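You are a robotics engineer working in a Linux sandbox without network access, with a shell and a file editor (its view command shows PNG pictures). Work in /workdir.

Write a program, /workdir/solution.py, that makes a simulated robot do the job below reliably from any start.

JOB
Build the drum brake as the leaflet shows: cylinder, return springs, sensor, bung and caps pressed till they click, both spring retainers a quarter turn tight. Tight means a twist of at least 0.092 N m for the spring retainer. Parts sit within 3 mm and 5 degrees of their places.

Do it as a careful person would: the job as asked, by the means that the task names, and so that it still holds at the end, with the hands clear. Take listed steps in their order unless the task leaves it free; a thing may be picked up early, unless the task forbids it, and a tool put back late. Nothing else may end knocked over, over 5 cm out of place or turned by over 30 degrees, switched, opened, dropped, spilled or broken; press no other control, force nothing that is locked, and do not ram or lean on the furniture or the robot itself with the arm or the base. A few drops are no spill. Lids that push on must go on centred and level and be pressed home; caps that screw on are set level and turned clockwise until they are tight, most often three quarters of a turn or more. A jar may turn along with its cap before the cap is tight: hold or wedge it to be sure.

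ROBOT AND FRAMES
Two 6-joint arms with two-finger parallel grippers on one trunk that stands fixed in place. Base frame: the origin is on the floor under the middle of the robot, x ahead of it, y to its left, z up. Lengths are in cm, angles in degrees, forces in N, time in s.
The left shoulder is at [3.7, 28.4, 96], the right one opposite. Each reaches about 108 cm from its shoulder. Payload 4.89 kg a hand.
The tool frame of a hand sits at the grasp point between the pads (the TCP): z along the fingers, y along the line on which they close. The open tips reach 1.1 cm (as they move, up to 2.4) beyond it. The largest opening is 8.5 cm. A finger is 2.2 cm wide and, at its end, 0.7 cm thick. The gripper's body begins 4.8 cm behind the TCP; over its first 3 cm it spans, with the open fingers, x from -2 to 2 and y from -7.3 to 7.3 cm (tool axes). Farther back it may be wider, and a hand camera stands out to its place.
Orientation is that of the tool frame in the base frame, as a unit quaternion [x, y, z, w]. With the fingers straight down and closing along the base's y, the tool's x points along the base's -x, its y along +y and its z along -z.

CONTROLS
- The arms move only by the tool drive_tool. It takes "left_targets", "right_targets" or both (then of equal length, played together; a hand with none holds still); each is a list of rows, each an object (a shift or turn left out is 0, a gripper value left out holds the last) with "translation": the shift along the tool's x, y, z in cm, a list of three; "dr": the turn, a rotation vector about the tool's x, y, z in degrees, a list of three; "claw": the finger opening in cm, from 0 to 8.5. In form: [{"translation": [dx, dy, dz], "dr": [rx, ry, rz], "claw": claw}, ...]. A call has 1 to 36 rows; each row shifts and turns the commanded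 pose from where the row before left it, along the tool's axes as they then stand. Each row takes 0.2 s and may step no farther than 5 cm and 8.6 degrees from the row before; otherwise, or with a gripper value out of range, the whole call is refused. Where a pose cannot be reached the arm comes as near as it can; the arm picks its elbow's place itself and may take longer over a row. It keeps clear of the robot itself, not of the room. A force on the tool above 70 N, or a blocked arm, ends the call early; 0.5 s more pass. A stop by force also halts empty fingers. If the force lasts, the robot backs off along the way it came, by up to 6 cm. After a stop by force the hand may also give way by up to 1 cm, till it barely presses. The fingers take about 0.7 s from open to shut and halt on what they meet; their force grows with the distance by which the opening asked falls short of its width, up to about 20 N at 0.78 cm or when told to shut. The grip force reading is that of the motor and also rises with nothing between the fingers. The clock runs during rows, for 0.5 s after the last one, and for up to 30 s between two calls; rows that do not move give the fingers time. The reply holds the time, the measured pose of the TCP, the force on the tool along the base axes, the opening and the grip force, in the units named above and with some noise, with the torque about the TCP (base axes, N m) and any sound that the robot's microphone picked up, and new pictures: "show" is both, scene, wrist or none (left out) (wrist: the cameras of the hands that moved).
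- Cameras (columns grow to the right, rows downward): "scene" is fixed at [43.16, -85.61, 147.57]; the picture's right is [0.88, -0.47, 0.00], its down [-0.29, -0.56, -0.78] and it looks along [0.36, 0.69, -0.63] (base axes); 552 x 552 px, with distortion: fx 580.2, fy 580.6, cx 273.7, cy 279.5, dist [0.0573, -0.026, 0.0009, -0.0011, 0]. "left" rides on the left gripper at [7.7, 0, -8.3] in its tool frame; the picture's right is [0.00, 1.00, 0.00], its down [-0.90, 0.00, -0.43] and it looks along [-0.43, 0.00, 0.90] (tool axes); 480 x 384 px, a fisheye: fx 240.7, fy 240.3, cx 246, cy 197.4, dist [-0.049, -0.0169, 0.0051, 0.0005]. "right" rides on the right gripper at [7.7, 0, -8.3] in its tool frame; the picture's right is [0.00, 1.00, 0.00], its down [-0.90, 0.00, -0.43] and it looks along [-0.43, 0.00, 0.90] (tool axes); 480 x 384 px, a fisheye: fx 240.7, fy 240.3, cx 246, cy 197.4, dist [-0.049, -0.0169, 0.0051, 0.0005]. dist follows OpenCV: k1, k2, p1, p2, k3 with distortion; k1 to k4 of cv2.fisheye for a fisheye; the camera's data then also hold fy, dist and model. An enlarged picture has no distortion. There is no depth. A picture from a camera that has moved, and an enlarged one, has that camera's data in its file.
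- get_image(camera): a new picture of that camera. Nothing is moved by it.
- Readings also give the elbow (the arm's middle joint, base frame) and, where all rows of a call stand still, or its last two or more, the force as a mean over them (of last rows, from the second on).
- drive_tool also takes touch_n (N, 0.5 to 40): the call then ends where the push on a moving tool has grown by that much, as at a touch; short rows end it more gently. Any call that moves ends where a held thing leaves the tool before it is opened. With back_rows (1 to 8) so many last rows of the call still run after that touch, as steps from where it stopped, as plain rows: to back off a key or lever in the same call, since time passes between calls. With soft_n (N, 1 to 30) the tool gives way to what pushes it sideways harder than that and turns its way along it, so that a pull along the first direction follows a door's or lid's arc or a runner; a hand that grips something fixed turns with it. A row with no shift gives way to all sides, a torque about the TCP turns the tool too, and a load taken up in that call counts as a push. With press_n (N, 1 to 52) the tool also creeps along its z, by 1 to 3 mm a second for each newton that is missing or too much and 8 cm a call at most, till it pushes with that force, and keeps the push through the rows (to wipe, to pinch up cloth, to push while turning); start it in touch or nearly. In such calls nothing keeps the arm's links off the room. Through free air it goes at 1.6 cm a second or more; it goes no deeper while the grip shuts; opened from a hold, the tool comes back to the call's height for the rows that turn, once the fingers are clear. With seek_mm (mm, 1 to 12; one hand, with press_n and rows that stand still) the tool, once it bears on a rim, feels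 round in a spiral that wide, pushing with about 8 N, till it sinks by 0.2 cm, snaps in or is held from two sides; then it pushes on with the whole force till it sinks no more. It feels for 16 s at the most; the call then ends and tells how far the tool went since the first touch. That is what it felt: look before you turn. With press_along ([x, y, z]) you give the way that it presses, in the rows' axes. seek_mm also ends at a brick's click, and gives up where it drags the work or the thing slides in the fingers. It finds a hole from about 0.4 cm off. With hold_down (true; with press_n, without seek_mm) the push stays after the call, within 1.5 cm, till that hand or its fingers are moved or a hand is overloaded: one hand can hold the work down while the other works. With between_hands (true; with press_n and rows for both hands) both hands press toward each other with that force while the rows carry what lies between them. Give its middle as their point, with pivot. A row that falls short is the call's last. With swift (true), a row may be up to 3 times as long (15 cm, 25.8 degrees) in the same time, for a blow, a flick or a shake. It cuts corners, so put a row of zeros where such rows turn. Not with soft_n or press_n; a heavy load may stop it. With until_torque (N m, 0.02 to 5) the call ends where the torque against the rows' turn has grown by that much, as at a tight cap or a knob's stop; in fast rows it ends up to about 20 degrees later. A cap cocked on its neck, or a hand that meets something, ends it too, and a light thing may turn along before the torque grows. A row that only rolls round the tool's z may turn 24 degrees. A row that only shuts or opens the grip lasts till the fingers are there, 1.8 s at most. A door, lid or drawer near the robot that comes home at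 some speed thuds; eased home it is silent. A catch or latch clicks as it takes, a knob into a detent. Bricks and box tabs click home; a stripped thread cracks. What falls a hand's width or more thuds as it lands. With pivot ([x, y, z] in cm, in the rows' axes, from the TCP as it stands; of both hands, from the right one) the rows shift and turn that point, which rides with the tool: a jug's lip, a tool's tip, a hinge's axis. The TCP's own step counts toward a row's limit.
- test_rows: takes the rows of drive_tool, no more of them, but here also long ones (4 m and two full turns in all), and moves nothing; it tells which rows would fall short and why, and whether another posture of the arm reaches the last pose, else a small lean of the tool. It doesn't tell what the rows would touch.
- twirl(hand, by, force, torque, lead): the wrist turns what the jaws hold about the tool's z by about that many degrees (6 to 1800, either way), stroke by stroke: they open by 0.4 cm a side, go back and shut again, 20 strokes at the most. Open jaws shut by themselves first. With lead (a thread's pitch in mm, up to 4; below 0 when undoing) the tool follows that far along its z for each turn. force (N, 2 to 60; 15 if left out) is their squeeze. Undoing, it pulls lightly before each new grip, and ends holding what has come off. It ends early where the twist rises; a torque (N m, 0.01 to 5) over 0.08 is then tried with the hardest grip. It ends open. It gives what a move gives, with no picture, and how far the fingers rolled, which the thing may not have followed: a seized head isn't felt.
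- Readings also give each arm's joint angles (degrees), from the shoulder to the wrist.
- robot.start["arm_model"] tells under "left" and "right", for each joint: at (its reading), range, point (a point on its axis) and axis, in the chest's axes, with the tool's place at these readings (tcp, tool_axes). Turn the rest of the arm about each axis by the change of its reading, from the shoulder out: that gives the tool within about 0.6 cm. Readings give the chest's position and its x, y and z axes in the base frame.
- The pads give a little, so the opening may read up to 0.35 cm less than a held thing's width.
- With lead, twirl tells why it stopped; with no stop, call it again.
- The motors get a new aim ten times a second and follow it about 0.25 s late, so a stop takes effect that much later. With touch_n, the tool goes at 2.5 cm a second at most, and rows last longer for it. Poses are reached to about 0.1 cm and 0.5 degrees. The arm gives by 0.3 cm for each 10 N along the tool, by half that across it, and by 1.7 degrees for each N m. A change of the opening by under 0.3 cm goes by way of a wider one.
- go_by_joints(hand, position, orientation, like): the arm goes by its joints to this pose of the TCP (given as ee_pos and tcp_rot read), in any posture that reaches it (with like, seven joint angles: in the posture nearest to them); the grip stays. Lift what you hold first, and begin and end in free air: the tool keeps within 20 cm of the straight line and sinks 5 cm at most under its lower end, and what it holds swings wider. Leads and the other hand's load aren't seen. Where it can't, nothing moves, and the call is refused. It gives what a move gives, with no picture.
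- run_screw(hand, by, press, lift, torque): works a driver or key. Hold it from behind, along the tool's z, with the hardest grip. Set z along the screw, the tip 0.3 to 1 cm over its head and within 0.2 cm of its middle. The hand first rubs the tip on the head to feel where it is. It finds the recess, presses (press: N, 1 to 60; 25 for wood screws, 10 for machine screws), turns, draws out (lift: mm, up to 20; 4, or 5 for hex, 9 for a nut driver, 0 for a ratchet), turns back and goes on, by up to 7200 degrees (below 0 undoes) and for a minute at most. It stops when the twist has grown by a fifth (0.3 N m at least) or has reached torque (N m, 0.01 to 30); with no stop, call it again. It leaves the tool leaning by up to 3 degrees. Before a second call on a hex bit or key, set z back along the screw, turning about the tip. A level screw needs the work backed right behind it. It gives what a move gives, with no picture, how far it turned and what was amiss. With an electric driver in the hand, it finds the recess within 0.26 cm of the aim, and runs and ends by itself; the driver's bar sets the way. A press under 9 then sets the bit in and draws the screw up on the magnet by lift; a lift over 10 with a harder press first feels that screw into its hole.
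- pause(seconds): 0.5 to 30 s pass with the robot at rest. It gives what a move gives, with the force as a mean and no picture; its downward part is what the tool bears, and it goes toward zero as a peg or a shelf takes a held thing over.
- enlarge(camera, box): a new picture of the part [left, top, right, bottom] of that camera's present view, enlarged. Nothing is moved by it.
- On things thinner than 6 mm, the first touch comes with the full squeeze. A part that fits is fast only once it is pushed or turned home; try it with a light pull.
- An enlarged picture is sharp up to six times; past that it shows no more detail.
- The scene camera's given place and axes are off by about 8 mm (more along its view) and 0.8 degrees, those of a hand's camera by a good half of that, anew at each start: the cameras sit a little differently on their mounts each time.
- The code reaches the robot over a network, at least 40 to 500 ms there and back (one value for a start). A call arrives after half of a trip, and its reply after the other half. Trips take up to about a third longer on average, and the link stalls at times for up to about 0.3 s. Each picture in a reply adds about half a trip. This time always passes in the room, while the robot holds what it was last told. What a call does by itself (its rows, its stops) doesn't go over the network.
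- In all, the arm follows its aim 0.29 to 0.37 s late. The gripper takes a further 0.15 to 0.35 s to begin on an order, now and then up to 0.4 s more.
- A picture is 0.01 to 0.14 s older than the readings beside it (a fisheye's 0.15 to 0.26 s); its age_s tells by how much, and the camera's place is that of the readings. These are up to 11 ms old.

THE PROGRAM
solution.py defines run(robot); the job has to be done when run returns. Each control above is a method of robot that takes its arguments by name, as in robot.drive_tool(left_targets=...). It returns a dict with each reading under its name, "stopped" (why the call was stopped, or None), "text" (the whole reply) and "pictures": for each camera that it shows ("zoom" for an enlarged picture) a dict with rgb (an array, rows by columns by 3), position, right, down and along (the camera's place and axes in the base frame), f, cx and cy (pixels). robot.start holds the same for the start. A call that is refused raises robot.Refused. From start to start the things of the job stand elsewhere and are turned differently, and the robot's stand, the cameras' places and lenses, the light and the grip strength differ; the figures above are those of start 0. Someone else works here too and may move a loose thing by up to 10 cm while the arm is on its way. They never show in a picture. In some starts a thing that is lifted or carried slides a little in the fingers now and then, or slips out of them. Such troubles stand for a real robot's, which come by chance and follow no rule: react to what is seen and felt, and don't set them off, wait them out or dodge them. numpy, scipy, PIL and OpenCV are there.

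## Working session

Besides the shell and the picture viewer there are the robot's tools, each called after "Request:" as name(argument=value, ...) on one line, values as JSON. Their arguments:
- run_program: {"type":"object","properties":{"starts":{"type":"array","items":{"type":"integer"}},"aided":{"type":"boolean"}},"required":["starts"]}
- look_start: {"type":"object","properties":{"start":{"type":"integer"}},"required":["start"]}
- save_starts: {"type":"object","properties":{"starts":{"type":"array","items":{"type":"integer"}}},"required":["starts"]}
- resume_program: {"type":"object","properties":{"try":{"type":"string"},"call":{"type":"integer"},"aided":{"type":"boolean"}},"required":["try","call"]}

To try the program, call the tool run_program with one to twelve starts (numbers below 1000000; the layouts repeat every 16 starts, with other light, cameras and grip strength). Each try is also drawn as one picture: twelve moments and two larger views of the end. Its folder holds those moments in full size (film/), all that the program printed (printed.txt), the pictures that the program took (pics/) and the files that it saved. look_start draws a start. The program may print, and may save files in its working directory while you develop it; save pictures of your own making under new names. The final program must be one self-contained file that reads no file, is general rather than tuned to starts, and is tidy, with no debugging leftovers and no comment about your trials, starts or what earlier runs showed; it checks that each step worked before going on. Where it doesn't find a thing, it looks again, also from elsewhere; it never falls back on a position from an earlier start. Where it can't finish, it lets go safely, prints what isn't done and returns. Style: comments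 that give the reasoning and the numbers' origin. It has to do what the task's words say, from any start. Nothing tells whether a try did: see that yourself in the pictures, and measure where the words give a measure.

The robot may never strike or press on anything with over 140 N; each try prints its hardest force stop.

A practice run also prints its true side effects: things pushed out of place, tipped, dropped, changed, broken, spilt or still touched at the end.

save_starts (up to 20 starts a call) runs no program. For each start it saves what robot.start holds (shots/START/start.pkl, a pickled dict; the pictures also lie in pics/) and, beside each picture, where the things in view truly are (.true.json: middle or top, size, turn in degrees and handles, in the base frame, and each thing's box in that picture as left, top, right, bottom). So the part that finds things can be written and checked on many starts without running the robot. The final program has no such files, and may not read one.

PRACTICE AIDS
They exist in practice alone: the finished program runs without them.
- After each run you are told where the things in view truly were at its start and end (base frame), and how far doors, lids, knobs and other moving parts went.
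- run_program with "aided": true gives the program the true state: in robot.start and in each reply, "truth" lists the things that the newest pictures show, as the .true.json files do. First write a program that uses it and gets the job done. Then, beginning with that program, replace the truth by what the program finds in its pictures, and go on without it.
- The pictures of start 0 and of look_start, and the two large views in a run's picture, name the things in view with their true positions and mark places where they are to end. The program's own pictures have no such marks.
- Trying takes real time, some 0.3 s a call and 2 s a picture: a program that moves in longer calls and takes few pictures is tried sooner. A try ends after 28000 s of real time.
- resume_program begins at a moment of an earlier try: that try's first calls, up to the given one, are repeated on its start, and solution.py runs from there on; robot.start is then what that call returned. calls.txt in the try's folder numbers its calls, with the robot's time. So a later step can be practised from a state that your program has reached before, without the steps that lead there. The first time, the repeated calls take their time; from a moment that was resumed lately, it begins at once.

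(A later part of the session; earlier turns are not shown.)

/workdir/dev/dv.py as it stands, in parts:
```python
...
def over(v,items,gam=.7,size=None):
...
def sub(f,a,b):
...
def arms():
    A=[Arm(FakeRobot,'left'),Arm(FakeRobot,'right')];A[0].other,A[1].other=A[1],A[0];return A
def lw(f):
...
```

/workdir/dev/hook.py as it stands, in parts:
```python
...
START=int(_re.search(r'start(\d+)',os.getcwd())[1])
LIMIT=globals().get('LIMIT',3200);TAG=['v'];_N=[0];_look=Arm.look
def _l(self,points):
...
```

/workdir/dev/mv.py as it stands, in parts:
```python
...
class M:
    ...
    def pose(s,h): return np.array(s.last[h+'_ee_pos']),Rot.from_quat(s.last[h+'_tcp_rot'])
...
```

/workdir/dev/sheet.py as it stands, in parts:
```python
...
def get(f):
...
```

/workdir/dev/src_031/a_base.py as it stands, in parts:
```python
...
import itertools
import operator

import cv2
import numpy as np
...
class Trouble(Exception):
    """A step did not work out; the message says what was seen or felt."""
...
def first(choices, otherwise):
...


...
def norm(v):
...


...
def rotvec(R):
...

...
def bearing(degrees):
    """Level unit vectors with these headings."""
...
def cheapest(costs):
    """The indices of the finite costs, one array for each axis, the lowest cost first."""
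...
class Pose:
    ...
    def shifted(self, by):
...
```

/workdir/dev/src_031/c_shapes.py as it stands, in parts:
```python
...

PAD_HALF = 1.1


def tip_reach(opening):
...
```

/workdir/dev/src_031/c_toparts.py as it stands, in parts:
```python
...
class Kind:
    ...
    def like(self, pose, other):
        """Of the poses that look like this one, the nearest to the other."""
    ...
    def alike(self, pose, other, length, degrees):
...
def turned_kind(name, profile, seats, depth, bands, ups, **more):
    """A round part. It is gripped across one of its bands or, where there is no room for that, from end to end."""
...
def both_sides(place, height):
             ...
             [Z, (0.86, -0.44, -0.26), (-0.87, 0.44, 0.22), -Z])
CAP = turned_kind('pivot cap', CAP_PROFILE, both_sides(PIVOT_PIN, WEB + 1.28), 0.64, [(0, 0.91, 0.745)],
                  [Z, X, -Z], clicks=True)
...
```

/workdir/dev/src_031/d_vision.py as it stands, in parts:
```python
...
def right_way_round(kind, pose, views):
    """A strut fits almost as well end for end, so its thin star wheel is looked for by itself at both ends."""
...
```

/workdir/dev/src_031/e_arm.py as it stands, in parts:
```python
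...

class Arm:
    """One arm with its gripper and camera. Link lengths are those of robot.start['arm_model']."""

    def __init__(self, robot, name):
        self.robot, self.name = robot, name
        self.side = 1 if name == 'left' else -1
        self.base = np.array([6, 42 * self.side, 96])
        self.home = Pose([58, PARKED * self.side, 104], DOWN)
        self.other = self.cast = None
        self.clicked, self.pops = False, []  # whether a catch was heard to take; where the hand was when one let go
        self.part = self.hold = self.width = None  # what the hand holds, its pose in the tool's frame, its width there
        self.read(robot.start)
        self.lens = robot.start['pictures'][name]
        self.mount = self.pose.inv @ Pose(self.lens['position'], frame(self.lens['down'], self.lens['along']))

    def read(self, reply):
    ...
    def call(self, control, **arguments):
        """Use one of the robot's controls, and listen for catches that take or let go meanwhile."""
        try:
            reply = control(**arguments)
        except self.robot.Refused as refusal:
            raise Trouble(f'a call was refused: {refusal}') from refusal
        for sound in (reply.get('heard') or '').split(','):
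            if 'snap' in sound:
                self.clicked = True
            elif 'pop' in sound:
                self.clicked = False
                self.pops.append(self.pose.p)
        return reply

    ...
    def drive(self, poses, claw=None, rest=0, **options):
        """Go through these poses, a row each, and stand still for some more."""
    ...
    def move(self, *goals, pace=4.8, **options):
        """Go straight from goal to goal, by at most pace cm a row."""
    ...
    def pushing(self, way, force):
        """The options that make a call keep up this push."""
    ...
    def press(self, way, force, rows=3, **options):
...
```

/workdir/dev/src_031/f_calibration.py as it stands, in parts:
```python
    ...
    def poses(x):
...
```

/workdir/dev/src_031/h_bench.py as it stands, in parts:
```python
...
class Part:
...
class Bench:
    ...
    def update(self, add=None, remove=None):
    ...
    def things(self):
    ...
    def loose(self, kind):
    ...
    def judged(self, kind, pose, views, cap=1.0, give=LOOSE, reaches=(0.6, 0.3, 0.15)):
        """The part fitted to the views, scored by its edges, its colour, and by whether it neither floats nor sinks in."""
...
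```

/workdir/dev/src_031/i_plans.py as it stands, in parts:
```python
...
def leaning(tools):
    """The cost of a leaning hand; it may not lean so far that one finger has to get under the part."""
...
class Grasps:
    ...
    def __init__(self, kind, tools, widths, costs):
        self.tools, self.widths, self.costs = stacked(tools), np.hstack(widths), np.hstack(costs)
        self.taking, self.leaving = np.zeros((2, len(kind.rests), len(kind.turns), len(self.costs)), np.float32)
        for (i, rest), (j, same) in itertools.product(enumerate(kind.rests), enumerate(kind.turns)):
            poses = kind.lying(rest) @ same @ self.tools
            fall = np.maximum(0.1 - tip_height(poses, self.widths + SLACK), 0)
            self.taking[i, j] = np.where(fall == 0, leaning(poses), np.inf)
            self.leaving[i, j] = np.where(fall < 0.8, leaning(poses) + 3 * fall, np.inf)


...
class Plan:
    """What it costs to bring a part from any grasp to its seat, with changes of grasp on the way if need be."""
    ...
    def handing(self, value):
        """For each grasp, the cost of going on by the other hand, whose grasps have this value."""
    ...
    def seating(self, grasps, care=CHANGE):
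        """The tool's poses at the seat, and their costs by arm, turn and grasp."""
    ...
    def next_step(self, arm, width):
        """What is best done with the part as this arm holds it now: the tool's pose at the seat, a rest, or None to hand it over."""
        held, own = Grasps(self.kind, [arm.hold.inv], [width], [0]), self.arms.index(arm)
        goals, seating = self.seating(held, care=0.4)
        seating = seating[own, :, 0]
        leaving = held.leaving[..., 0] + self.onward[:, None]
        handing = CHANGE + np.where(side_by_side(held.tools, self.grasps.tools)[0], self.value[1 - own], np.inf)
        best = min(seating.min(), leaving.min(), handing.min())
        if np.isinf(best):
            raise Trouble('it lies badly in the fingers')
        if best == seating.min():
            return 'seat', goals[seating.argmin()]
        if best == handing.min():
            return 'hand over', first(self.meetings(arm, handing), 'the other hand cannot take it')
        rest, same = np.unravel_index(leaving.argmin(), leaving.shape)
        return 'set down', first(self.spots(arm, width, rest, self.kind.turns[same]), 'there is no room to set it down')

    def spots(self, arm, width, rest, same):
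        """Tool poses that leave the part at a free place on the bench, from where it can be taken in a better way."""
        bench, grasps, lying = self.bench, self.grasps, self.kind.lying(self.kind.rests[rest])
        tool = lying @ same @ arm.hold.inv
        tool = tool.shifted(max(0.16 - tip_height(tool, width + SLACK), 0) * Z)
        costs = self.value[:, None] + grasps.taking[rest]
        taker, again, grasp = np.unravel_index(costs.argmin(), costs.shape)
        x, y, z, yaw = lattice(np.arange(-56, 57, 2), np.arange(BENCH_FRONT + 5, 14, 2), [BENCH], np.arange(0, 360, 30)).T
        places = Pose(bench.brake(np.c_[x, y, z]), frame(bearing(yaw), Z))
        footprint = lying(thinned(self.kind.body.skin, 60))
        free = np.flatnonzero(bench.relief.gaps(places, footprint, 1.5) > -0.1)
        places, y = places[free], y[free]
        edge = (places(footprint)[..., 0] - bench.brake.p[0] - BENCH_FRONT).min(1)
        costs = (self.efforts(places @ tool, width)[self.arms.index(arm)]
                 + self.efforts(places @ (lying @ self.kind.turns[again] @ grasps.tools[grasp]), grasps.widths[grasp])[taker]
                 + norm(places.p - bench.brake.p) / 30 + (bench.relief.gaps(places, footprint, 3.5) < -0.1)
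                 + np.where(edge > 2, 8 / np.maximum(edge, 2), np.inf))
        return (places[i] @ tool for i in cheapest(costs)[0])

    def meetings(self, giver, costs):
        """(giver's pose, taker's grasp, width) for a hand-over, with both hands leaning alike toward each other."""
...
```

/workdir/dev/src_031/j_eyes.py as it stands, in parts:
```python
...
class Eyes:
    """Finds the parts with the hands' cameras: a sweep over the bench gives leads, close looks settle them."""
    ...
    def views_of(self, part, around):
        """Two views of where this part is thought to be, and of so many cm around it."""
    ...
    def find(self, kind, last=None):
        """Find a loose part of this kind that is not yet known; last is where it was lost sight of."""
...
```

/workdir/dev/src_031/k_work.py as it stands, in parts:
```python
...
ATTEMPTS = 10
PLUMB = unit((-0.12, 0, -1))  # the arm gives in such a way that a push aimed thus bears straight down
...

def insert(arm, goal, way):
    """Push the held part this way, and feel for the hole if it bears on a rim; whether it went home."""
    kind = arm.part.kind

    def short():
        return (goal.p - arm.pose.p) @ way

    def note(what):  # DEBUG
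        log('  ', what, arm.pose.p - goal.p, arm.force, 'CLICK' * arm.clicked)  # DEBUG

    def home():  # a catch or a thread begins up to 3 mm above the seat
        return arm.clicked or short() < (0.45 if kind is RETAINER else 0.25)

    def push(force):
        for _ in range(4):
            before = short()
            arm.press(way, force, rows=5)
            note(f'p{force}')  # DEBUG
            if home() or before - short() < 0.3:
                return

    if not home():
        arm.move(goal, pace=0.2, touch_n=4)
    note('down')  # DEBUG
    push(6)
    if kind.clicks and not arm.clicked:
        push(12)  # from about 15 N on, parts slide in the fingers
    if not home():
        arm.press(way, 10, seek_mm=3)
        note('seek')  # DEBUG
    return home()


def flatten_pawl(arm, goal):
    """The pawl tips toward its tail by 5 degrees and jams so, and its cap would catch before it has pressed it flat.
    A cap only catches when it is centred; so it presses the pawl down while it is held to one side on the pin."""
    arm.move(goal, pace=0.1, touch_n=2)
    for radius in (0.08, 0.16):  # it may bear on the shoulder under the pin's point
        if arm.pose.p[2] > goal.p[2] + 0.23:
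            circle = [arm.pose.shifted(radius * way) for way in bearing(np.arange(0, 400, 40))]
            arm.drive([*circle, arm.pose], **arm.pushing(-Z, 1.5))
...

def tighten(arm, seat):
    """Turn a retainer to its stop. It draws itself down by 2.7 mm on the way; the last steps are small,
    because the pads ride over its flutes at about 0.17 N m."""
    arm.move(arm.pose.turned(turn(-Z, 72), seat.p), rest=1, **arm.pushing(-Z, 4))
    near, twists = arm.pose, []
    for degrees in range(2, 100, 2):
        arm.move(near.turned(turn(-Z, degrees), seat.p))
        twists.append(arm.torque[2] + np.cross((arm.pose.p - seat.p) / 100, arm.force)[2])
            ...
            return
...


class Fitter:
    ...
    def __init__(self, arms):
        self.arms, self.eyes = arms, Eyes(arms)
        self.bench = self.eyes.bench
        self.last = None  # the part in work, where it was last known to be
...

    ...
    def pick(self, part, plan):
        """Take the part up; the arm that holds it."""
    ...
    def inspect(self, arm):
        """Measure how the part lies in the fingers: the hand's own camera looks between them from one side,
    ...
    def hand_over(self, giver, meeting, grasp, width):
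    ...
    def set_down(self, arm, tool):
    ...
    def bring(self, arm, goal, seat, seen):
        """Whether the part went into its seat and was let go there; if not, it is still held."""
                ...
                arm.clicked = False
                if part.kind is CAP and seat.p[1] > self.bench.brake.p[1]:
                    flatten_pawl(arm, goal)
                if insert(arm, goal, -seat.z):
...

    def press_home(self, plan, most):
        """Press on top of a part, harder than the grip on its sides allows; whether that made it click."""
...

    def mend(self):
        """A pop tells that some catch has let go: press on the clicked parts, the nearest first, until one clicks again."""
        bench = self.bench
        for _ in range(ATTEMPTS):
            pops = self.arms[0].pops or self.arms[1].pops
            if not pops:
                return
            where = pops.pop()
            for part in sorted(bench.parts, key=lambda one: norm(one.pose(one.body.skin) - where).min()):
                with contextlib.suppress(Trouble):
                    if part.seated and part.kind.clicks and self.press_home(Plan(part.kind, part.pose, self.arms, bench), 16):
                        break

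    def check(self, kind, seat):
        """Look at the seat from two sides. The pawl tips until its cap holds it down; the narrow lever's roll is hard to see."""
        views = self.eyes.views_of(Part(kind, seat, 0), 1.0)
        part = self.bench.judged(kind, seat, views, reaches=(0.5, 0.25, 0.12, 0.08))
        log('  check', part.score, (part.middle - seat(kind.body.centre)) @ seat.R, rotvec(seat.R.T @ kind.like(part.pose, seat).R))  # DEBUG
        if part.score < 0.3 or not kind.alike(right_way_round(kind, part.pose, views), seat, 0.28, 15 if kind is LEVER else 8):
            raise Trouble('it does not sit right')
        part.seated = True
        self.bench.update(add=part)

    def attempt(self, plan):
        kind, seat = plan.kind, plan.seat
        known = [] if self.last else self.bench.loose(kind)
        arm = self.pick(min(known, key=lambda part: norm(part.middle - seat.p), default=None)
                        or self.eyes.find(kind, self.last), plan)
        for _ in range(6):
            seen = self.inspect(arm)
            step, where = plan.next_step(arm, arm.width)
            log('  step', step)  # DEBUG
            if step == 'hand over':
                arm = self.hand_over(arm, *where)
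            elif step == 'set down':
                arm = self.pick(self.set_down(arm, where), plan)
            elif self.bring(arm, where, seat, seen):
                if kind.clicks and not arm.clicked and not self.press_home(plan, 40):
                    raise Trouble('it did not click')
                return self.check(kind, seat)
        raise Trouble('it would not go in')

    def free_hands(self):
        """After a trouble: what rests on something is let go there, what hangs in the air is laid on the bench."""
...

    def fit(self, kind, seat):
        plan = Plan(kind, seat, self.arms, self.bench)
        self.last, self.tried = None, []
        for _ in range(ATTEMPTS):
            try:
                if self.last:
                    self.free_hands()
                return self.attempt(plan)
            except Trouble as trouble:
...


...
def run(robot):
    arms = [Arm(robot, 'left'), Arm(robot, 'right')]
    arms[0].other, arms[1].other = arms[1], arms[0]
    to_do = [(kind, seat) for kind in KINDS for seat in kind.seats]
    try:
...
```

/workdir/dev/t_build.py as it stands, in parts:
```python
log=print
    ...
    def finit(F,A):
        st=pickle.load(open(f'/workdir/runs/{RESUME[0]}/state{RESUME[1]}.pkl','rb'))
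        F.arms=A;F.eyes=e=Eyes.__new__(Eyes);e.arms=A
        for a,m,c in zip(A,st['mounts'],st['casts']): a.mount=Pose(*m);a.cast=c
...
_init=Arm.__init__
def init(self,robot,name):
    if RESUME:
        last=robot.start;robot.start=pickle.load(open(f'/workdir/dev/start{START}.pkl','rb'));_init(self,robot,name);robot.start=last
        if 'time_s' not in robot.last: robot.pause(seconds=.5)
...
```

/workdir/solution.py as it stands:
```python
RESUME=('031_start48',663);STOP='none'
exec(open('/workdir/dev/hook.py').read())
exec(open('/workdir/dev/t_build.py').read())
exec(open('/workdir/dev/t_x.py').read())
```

```bash
cd /workdir; ./dv <<'E'
sub('e_arm','''class Arm:
    """One arm with its gripper and camera. Link lengths are those of robot.start['arm_model']."""

    def __init__(self, robot, name):
        self.robot, self.name = robot, name
''','''class Ears:
    """What the microphone tells of the catches: they snap as they take, and pop as they let go."""

    def __init__(self):
        self.clicked = False  # whether the catch of the part in work holds
        self.pops = []        # where the hand was when some other catch let go

    def listen(self, reply, place):
        for sound in re.findall('snap|pop', reply.get('heard') or ''):
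            if sound == 'pop' and not self.clicked:
                self.pops.append(place)
            self.clicked = sound == 'snap'


class Arm:
    """One arm with its gripper and camera. Link lengths are those of robot.start['arm_model']."""

    def __init__(self, robot, name, ears):
        self.robot, self.name, self.ears = robot, name, ears
''')
sub('a_base','import operator\n','import operator\nimport re\n')
sub('e_arm','''        self.clicked, self.pops = False, []  # whether a catch was heard to take; where the hand was when one let go
''','')
sub('e_arm','''        for sound in (reply.get('heard') or '').split(','):
            if 'snap' in sound:
                self.clicked = True
            elif 'pop' in sound:
                self.clicked = False
                self.pops.append(self.pose.p)
''','''        self.ears.listen(reply, self.pose.p)
''')
sub('e_arm',"controls, and listen for catches that take or let go meanwhile.","controls, and listen meanwhile.")
sub('c_top','''CAP = turned_kind('pivot cap', CAP_PROFILE, both_sides(PIVOT_PIN, WEB + 1.28), 0.64''','''CAP = turned_kind('pivot cap', CAP_PROFILE, both_sides(PIVOT_PIN, WEB + 1.28)[::-1], 0.64''')
sub('i_pl','''            self.taking[i, j] = np.where(fall == 0, leaning(poses), np.inf)
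            self.leaving[i, j] = np.where(fall < 0.8, leaning(poses) + 3 * fall, np.inf)
''','''            lean = np.where(poses(CAMERA_CORNERS)[..., 2].min(1) > 0.6, leaning(poses), np.inf)
            self.taking[i, j] = np.where(fall == 0, lean, np.inf)
            self.leaving[i, j] = np.where(fall < 0.8, lean + 3 * fall, np.inf)
''')
sub('c_sh','PAD_HALF = 1.1\n','PAD_HALF = 1.1\nCAMERA_CORNERS = (10, -1.5, -8.3), (10, 1.5, -8.3)\n')
sub('i_pl','''        """What is best done with the part as this arm holds it now: the tool's pose at the seat, a rest, or None to hand it over."""''','''        """What is best done with the part as this arm holds it now, and where."""''')
sub('i_pl','''        best = min(seating.min(), leaving.min(), handing.min())
        if np.isinf(best):
            raise Trouble('it lies badly in the fingers')
        if best == seating.min():
            return 'seat', goals[seating.argmin()]
        if best == handing.min():
            return 'hand over', first(self.meetings(arm, handing), 'the other hand cannot take it')
        rest, same = np.unravel_index(leaving.argmin(), leaving.shape)
        return 'set down', first(self.spots(arm, width, rest, self.kind.turns[same]), 'there is no room to set it down')
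''','''        steps = [(seating.min(), 'seat', [goals[seating.argmin()]]), (handing.min(), 'hand over', self.meetings(arm, handing))]
        steps += [(costs.min(), 'set down', self.spots(arm, width, rest, self.kind.turns[costs.argmin()]))
                  for rest, costs in enumerate(leaving)]
        steps.sort(key=operator.itemgetter(0))
        return first(((step, where) for cost, step, places in steps if cost < np.inf for where in places),
                     'it lies badly in the fingers')
''')
sub('i_pl','        return (places[i] @ tool for i in cheapest(costs)[0])','        yield from (places[i] @ tool for i in cheapest(costs)[0])')
s=open('src/k_work.py').read()
a=s.index('def insert(');b=s.index('def tighten(')
s=s[:a]+'''def insert(arm, goal, way):
    """Push the held part this way, and feel for the hole if it bears on a rim; whether it went home."""
    kind = arm.part.kind

    def short():
        return (goal.p - arm.pose.p) @ way

    def note(what):  # DEBUG
        log('  ', what, arm.pose.p - goal.p, arm.force, 'CLICK' * arm.ears.clicked)  # DEBUG

    def home():  # a catch or a thread begins up to 3 mm above the seat
        return kind.clicks and arm.ears.clicked or short() < (0.45 if kind is RETAINER else 0.25)

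    def push(force):
        for _ in range(4):
            before = short()
            arm.press(way, force, rows=5)
            note(f'p{force}')  # DEBUG
            if home() or before - short() < 0.3:
                return

    if not home():
        arm.move(goal, pace=0.2, touch_n=4)
    note('down')  # DEBUG
    for force in (6, 12) if kind.clicks else (6,):  # from about 15 N on, parts slide in the fingers
        if not (kind.clicks and arm.ears.clicked):
            push(force)
    if not home():
        arm.press(way, 10, seek_mm=3)
        note('seek')  # DEBUG
    return home()


def flatten_pawl(arm, goal):
    """The pawl tips toward its tail by 5 degrees, and its cap would catch before it has pressed it flat.

    A cap only catches when it is centred; so it presses the pawl down while it is held to one side on the pin.
    The push is taken off before it goes back, because a cap that catches under load springs off again.
    """
    def entered():  # else it bears on the pin's point
        return arm.pose.p[2] < goal.p[2] + 0.2

    arm.move(goal, pace=0.1, touch_n=2)
    for radius in (0.08, 0.16):
        if not entered():
            circle = [arm.pose.shifted(radius * way) for way in bearing(np.arange(0, 400, 40))]
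            arm.drive([*circle, arm.pose], **arm.pushing(-Z, 1.5))
    log('   enter', arm.pose.p - goal.p, arm.force, arm.ears.clicked)  # DEBUG
    centred = arm.pose
    for lift in (0.08, 0.04, 0):
        if arm.ears.clicked or not entered():
            return
        for way, force, rows in ((-Y, 4.5, 4), (PLUMB, 6, 8), (PLUMB, 1, 8)):
            arm.press(way, force, rows)
            log('   ', force, arm.pose.p - goal.p, arm.force, arm.ears.clicked)  # DEBUG
        arm.move(arm.pose.shifted(lift * Z))
        for _ in range(8):
            if not arm.ears.clicked and arm.pose.p[1] < centred.p[1] + 0.03:
                arm.move(arm.pose.shifted(0.1 * Y), pace=0.05)
        log('   back', arm.pose.p - goal.p, arm.force, arm.ears.clicked)  # DEBUG


'''+s[b:]
s=s.replace('arm.clicked','self.ears.clicked')
open('src/k_work.py','w').write(s)
sub('k_w','''        self.arms, self.eyes = arms, Eyes(arms)
''','''        self.arms, self.ears, self.eyes = arms, arms[0].ears, Eyes(arms)
''')
sub('k_w','''                if part.kind is CAP and seat.p[1] > self.bench.brake.p[1]:
''','''                if self.over_pawl(part.kind, seat):
''')
s=open('src/k_work.py').read()
a=s.index('    def mend(');b=s.index('    def free_hands(')
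s=s[:a]+'''    def mend(self):
        """A pop tells that an earlier catch has let go: press on those parts, the nearest first, until one clicks again."""
        bench = self.bench
        caught = [part for part in bench.parts[:-1] if part.seated and part.kind.clicks]
        for _ in range(ATTEMPTS):
            if not self.ears.pops:
                return
            where = self.ears.pops.pop()
            for part in sorted(caught, key=lambda one: norm(one.pose(one.body.skin) - where).min()):
                with contextlib.suppress(Trouble):
                    if self.press_home(Plan(part.kind, part.pose, self.arms, bench), 16):
                        break

    def over_pawl(self, kind, seat):
        return kind is CAP and seat.p[1] > self.bench.brake.p[1]

    def pawl_tilt(self):
        """By how many degrees the fitted pawl is seen to be turned from its seat."""
        bench, seat = self.bench, self.bench.brake @ PAWL.seats[0]
        screens = [thing for thing in bench.fixed + bench.things() if thing[0] is not PAWL.body] + [(CAP.body, self.last.pose)]
        fit = Fit(PAWL.body, seat, self.eyes.views_of(Part(PAWL, seat, 0), 1.0), (0.5, 0.25, 0.12, 0.08), screens)
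        log('  pawl', fit.score, rotvec(seat.R.T @ fit.pose.R))  # DEBUG
        return fit.pose.gap(seat)[1]

    def check(self, kind, seat):
        """Look at the seat from two sides. The pawl tips until its cap holds it down; the narrow lever's roll is hard to see."""
        views = self.eyes.views_of(Part(kind, seat, 0), 1.0)
        part = self.bench.judged(kind, seat, views, reaches=(0.5, 0.25, 0.12, 0.08))
        log('  check', part.score, (part.middle - seat(kind.body.centre)) @ seat.R, rotvec(seat.R.T @ kind.like(part.pose, seat).R))  # DEBUG
        if part.score < 0.3 or not kind.alike(right_way_round(kind, part.pose, views), seat, 0.28, 15 if kind is LEVER else 8):
            raise Trouble('it does not sit right')
        if kind.clicks and not self.ears.clicked:
            raise Trouble('its catch let go again')
        part.seated = True
        self.bench.update(add=part)

    def attempt(self, plan, fussy):
        kind, seat = plan.kind, plan.seat
        known = [] if self.last else self.bench.loose(kind)
        arm = self.pick(min(known, key=lambda part: norm(part.middle - seat.p), default=None)
                        or self.eyes.find(kind, self.last), plan)
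        for _ in range(8):
            seen = self.inspect(arm)
            step, where = plan.next_step(arm, arm.width)
            log('  step', step)  # DEBUG
            if step == 'hand over':
                arm = self.hand_over(arm, *where)
            elif step == 'set down':
                arm = self.pick(self.set_down(arm, where), plan)
            elif self.bring(arm, where, seat, seen):
                self.tried.clear()
                if kind.clicks and not self.ears.clicked and not self.press_home(plan, 40):
                    raise Trouble('it did not click')
                if fussy and self.over_pawl(kind, seat) and self.pawl_tilt() > 4:  # 5 are allowed; 1 is for the fit's error
                    raise Trouble('the pawl under it is not flat')
                return self.check(kind, seat)
        raise Trouble('it would not go in')

'''+s[b:]
open('src/k_work.py','w').write(s)
sub('k_w','''        self.last, self.tried = None, []
        for _ in range(ATTEMPTS):
            try:
                if self.last:
                    self.free_hands()
                return self.attempt(plan)''','''        self.last, self.tried, self.ears.clicked = None, [], False
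        for attempt in range(ATTEMPTS):
            try:
                if self.last:
                    self.free_hands()
                return self.attempt(plan, fussy=attempt < ATTEMPTS // 2)''')
sub('k_w','''    arms = [Arm(robot, 'left'), Arm(robot, 'right')]
''','''    ears = Ears()
    arms = [Arm(robot, 'left', ears), Arm(robot, 'right', ears)]
''')
E
sed -i "s/A=\[Arm(FakeRobot,'left'),Arm(FakeRobot,'right')\]/E=Ears();A=[Arm(FakeRobot,'left',E),Arm(FakeRobot,'right',E)]/" dev/dv.py
sed -i "s/def init(self,robot,name):/def init(self,robot,name,ears):/; s/_init(self,robot,name)/_init(self,robot,name,ears)/g; s/F.arms=A;F.eyes/F.arms=A;F.ears=A[0].ears;F.eyes/" dev/t_build.py; sed -i "s/'LIMIT',3200/'LIMIT',5000/" dev/hook.py
./build; grep -n "clicked\|pops" solution.py; cat dev/mc.py
```

```text
2261 lines; longest 138
985:        self.clicked = False  # whether the catch of the part in work holds
986:        self.pops = []        # where the hand was when some other catch let go
990:            if sound == 'pop' and not self.clicked:
991:                self.pops.append(place)
992:            self.clicked = sound == 'snap'
1937:        return arm.clicked or short() < (0.45 if kind is RETAINER else 0.25)
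1949:    if kind.clicks and not arm.clicked:
2139:                arm.clicked = False
2155:        arm.clicked = False
2158:            if not arm.clicked:
2161:        return arm.clicked
2164:        """A pop tells that some catch has let go: press on the clicked parts, the nearest first, until one clicks again."""
2167:            pops = self.arms[0].pops or self.arms[1].pops
2168:            if not pops:
2170:            where = pops.pop()
2198:                if kind.clicks and not arm.clicked and not self.press_home(plan, 40):
from dv import *
A=arms();rng=np.random.default_rng(int(sys.argv[1]))
d='022_start38';states=sorted(int(re.findall(r'state(\d+)',f)[0]) for f in glob.glob(f'/workdir/runs/{d}/state*'))
todo=[(k,s) for k in KINDS for s in k.seats]
F=Fitter.__new__(Fitter);F.arms=A
for (kind,seat),n in list(zip(todo,states))[int(sys.argv[1])%2::2]:
    b,st=world(d,f'state{n}');b.update(remove=b.loose(kind)[0]);F.bench=b
    t=time.time();plan=Plan(kind,b.brake@seat,A,b);t1=time.time()-t
    bad=[];N=0;ask=0
    while N<30:
        rest=kind.rests[rng.integers(len(kind.rests))];xy=rng.uniform((-40,-17),(40,17))*(.35 if N%3==0 else 1)
        pose=Pose(b.brake([*xy,BENCH]),turn(Z,rng.uniform(0,360)))@kind.lying(rest)
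        rel=b.relief if norm(xy)<12.5 else b.floor.plus([(p.body,p.pose) for p in b.parts if not p.seated])
        pts=pose(kind.body.skin);pose=pose.shifted(-rel.gap(pts,0)*Z)
        h=rel.height(pts,0)
        if kind.body.radius<4 and np.ptp(h)>.3 or norm(xy)>12.5 and (np.ptp(h)>1.1 or PLATE.distance(b.brake.inv(pose(kind.body.skin))).min()<0): continue
        N+=1
        c=next((c for c in plan.pick_ups(pose) if F.access(*c[1:3],Part(kind,pose,1))),None)
        if c is None: bad.append((*xy.round(0),round(norm(xy),1),round(pose.z[2],1)))
        else: ask+=c[3].gap(pose)[1]>5
    print(kind.name,len(plan.grasps.costs),round(t1,1),round(time.time()-t),plan.value.min(1),'askew',ask,'bad',len(bad),bad,flush=True)Traceback (most recent call last):
  File "/workdir/dev/_tmp_13166.py", line 65, in <module>
    s=open('src/k_work.py').read()
      ~~~~^^^^^^^^^^^^^^^^^
FileNotFoundError: [Errno 2] No such file or directory: 'src/k_work.py'
```

```bash
cd /workdir; ./dv <<'E'
os.chdir('/workdir')
s=open('src/k_work.py').read()
a=s.index('def insert(');b=s.index('def tighten(')
s=s[:a]+'''def insert(arm, goal, way):
    """Push the held part this way, and feel for the hole if it bears on a rim; whether it went home."""
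    kind = arm.part.kind

    def short():
        return (goal.p - arm.pose.p) @ way

    def note(what):  # DEBUG
        log('  ', what, arm.pose.p - goal.p, arm.force, 'CLICK' * arm.ears.clicked)  # DEBUG

    def caught():
        return kind.clicks and arm.ears.clicked

    def home():  # a catch or a thread begins up to 3 mm above the seat
        return caught() or short() < (0.45 if kind is RETAINER else 0.25)

    def push(force):
        for _ in range(4):
            before = short()
            arm.press(way, force, rows=5)
            note(f'p{force}')  # DEBUG
            if home() or before - short() < 0.3:
                return

    if not home():
        arm.move(goal, pace=0.2, touch_n=4)
    note('down')  # DEBUG
    for force in (6, 12) if kind.clicks else (6,):  # from about 15 N on, parts slide in the fingers
        if not caught():
            push(force)
    if not home():
        arm.press(way, 10, seek_mm=3)
        note('seek')  # DEBUG
    return home()


def flatten_pawl(arm, goal):
    """The pawl tips toward its tail by 5 degrees, and its cap would catch before it has pressed it flat.

    A cap only catches when it is centred; so it presses the pawl down while it is held to one side on the pin.
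    The push is taken off before it goes back, because a cap that catches under load springs off again.
    """
    def entered():  # else it bears on the pin's point
        return arm.pose.p[2] < goal.p[2] + 0.2

    arm.move(goal, pace=0.1, touch_n=2)
    for radius in (0.08, 0.16):
        if not entered():
            circle = [arm.pose.shifted(radius * way) for way in bearing(np.arange(0, 400, 40))]
            arm.drive([*circle, arm.pose], **arm.pushing(-Z, 1.5))
    log('   enter', arm.pose.p - goal.p, arm.force, arm.ears.clicked)  # DEBUG
    centred = arm.pose
    for lift in (0.08, 0.04, 0):
        if arm.ears.clicked or not entered():
            return
        for way, force, rows in ((-Y, 4.5, 4), (PLUMB, 6, 8), (PLUMB, 1, 8)):
            arm.press(way, force, rows)
            log('   ', force, arm.pose.p - goal.p, arm.force, arm.ears.clicked)  # DEBUG
        arm.move(arm.pose.shifted(lift * Z))
        for _ in range(8):
            if not arm.ears.clicked and arm.pose.p[1] < centred.p[1] + 0.03:
                arm.move(arm.pose.shifted(0.1 * Y), pace=0.05)
        log('   back', arm.pose.p - goal.p, arm.force, arm.ears.clicked)  # DEBUG


'''+s[b:]
s=s.replace('arm.clicked','self.ears.clicked')
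open('src/k_work.py','w').write(s)
sub('k_w','''        self.arms, self.eyes = arms, Eyes(arms)
''','''        self.arms, self.ears, self.eyes = arms, arms[0].ears, Eyes(arms)
''')
sub('k_w','''                if part.kind is CAP and seat.p[1] > self.bench.brake.p[1]:
''','''                if self.over_pawl(part.kind, seat):
''')
s=open('src/k_work.py').read()
a=s.index('    def mend(');b=s.index('    def free_hands(')
s=s[:a]+'''    def mend(self):
        """A pop tells that an earlier catch has let go: press on those parts, the nearest first, until one clicks again."""
        bench = self.bench
        caught = [part for part in bench.parts[:-1] if part.seated and part.kind.clicks]
        for _ in range(ATTEMPTS):
            if not self.ears.pops:
                return
            where = self.ears.pops.pop()
            for part in sorted(caught, key=lambda one: norm(one.pose(one.body.skin) - where).min()):
                with contextlib.suppress(Trouble):
                    if self.press_home(Plan(part.kind, part.pose, self.arms, bench), 16):
                        break

    def over_pawl(self, kind, seat):
        return kind is CAP and seat.p[1] > self.bench.brake.p[1]

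    def pawl_tilt(self):
        """By how many degrees the fitted pawl is seen to be turned from its seat."""
        bench, seat = self.bench, self.bench.brake @ PAWL.seats[0]
        screens = [thing for thing in bench.fixed + bench.things() if thing[0] is not PAWL.body] + [(CAP.body, self.last.pose)]
        fit = Fit(PAWL.body, seat, self.eyes.views_of(Part(PAWL, seat, 0), 1.0), (0.5, 0.25, 0.12, 0.08), screens)
        log('  pawl', fit.score, rotvec(seat.R.T @ fit.pose.R))  # DEBUG
        return fit.pose.gap(seat)[1]

    def check(self, kind, seat):
        """Look at the seat from two sides. The pawl tips until its cap holds it down; the narrow lever's roll is hard to see."""
        views = self.eyes.views_of(Part(kind, seat, 0), 1.0)
        part = self.bench.judged(kind, seat, views, reaches=(0.5, 0.25, 0.12, 0.08))
        log('  check', part.score, (part.middle - seat(kind.body.centre)) @ seat.R, rotvec(seat.R.T @ kind.like(part.pose, seat).R))  # DEBUG
        if part.score < 0.3 or not kind.alike(right_way_round(kind, part.pose, views), seat, 0.28, 15 if kind is LEVER else 8):
            raise Trouble('it does not sit right')
        if kind.clicks and not self.ears.clicked:
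            raise Trouble('its catch let go again')
        part.seated = True
        self.bench.update(add=part)

    def attempt(self, plan, fussy):
        kind, seat = plan.kind, plan.seat
        known = [] if self.last else self.bench.loose(kind)
        arm = self.pick(min(known, key=lambda part: norm(part.middle - seat.p), default=None)
                        or self.eyes.find(kind, self.last), plan)
        for _ in range(8):
            seen = self.inspect(arm)
            step, where = plan.next_step(arm, arm.width)
            log('  step', step)  # DEBUG
            if step == 'hand over':
                arm = self.hand_over(arm, *where)
            elif step == 'set down':
                arm = self.pick(self.set_down(arm, where), plan)
            elif self.bring(arm, where, seat, seen):
                self.tried.clear()
                if kind.clicks and not self.ears.clicked and not self.press_home(plan, 40):
                    raise Trouble('it did not click')
                if fussy and self.over_pawl(kind, seat) and self.pawl_tilt() > 4:  # 5 are allowed; 1 is for the fit's error
                    raise Trouble('the pawl under it is not flat')
                return self.check(kind, seat)
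        raise Trouble('it would not go in')

'''+s[b:]
open('src/k_work.py','w').write(s)
sub('k_w','''        self.last, self.tried = None, []
        for _ in range(ATTEMPTS):
            try:
                if self.last:
                    self.free_hands()
                return self.attempt(plan)''','''        self.last, self.tried, self.ears.clicked = None, [], False
        for attempt in range(ATTEMPTS):
            try:
                if self.last:
                    self.free_hands()
                return self.attempt(plan, fussy=attempt < ATTEMPTS // 2)''')
sub('k_w','''    arms = [Arm(robot, 'left'), Arm(robot, 'right')]
''','''    ears = Ears()
    arms = [Arm(robot, 'left', ears), Arm(robot, 'right', ears)]
''')
E
./build; grep -c "arm.clicked" solution.py; ./dv < /tmp/a.py; ./build dev
```

```text
2292 lines; longest 138
0
right [-0.112 -0.695 -0.711] 1.94 [ 86.347 -39.006  75.012]
[   inf 20.334    inf]
[ 0.631  0.041 -0.775] [0.775 0.006 0.632] [ 0.866  0.    -0.5  ] [ 0.5   -0.     0.866] [1.256 2.939]
right [ 0.222  0.5   -0.837] 0.32 [ 96.743 -46.436  75.661]
[   inf    inf 17.345    inf]
[ 0.489 -0.673 -0.555] [ 0.337 -0.442  0.832] [-0.035  0.05  -0.998] [ 0.57  -0.82  -0.061] [2.584 0.01 ]
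```

```bash
cd /workdir; ls; wc -l src/*.py; cat build; cat dev/t_build.py
```

```text
build
dev
dv
lg
pics
runs
shots
sm
solution.py
src
start0
   146 src/a_base.py
   255 src/b_solids.py
   157 src/c_shapes.py
   134 src/c_toparts.py
   224 src/d_vision.py
   280 src/e_arm.py
    86 src/f_calibration.py
   100 src/g_search.py
   140 src/h_bench.py
   222 src/i_plans.py
   145 src/j_eyes.py
   423 src/k_work.py
  2312 total
#!/bin/bash
# ./build -> final solution.py ; ./build dev -> logging wrapper
cd /workdir
if [ "$1" = dev ]; then
printf "RESUME=${2:-None};STOP='${3:-none}'\nexec(open('/workdir/dev/hook.py').read())\nexec(open('/workdir/dev/t_build.py').read())\n" > solution.py
else
python - <<'P'
import glob,re
s=''.join(open(f).read() for f in sorted(glob.glob('src/*.py')))
s=''.join(l for l in s.splitlines(True) if not l.rstrip().endswith('# DEBUG'))
s=re.sub(r'\n\n\n+( +\S)',r'\n\n\1',s);s=re.sub(r'\n{4,}','\n\n\n',s)
open('solution.py','w').write(s);compile(s,'s','exec');print(len(s.splitlines()),'lines; longest',max(map(len,s.splitlines())))
P
fi
log=print
_run=run
class Stop(BaseException): pass
def run(robot):
  global ROBOT
  try:
    ROBOT=robot=Counted(robot)
    if RESUME: robot.n=RESUME[1]
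    _run(robot)
  except Stop: pass
  except Exception: print(traceback.format_exc())
  import resource;print('== END',robot.n,robot.last['time_s'],'cpu',time.process_time(),'MB',resource.getrusage(0).ru_maxrss//1000)
if RESUME:
    def finit(F,A):
        st=pickle.load(open(f'/workdir/runs/{RESUME[0]}/state{RESUME[1]}.pkl','rb'))
        F.arms=A;F.ears=A[0].ears;F.eyes=e=Eyes.__new__(Eyes);e.arms=A
        for a,m,c in zip(A,st['mounts'],st['casts']): a.mount=Pose(*m);a.cast=c
        F.bench=e.bench=Bench(Pose(*st['brake']),Pose(*st['leaflet']));e.bench.parts=[unplain(t) for t in st['parts']];e.bench.update();e.swept=[],[]
    Fitter.__init__=finit;Eyes.take_stock=lambda s:None
_fit=Fitter.fit
def fit(F,kind,seat):
    if any(p.seated and p.kind is kind and norm(p.middle-seat(kind.body.centre))<1 for p in F.bench.parts): return
    TAG[0]=kind.name.replace(' ','')[:7]
    pickle.dump(state(F.eyes),open(f'state{ROBOT.n}.pkl','wb'));print('==',kind.name,ROBOT.n,ROBOT.last.get('time_s'),'pic',_N[0])
    if kind.name==STOP: raise Stop
    _fit(F,kind,seat)
Fitter.fit=fit
_att=Fitter.attempt
def att(F,plan):
    try: return _att(F,plan)
    except Trouble as t: print('!! TROUBLE',ROBOT.n,ROBOT.last['time_s'],'pic',_N[0],[f.name for f in traceback.extract_tb(t.__traceback__)[2:]],[a.pose.p for a in F.arms],'truly',truly(plan.kind));raise
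Fitter.attempt=att
_follow=Eyes.follow
def follow(self,lead):
    p=_follow(self,lead);print('  follow',_N[0]-2,lead.kind.name[:8],lead.score,'->',p.kind.name[:8],p.score,p.middle,p.pose.z[2]);return p
Eyes.follow=follow
_sw=Eyes.sweep
def sw(self,*a): print('  sweep',_N[0]);return _sw(self,*a)
Eyes.sweep=sw
_init=Arm.__init__
def init(self,robot,name,ears):
    if RESUME:
        last=robot.start;robot.start=pickle.load(open(f'/workdir/dev/start{START}.pkl','rb'));_init(self,robot,name,ears);robot.start=last
        if 'time_s' not in robot.last: robot.pause(seconds=.5)
        self.read(robot.last)
    else:
        pickle.dump(dict(robot.start),open(f'/workdir/dev/start{START}.pkl','wb'));_init(self,robot,name,ears)
Arm.__init__=init

def truly(kind):
    if not ROBOT.start.get('truth'): return ''
    t=ROBOT.get_image(camera='scene').get('truth');t=t['things'] if isinstance(t,dict) else t
    return [x['centre'] for x in t if TN.get(x['name'],x['name'])==kind.name]
_r0=_run
def _run(robot):
    _r0(robot)
    if robot.start.get('truth'):
        t=robot.get_image(camera='scene').get('truth');t=t['things'] if isinstance(t,dict) else t
        print('   tilts',[(x['name'][-8:],x['tilt']) for x in t if x['tilt'] not in(0,90)])
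```

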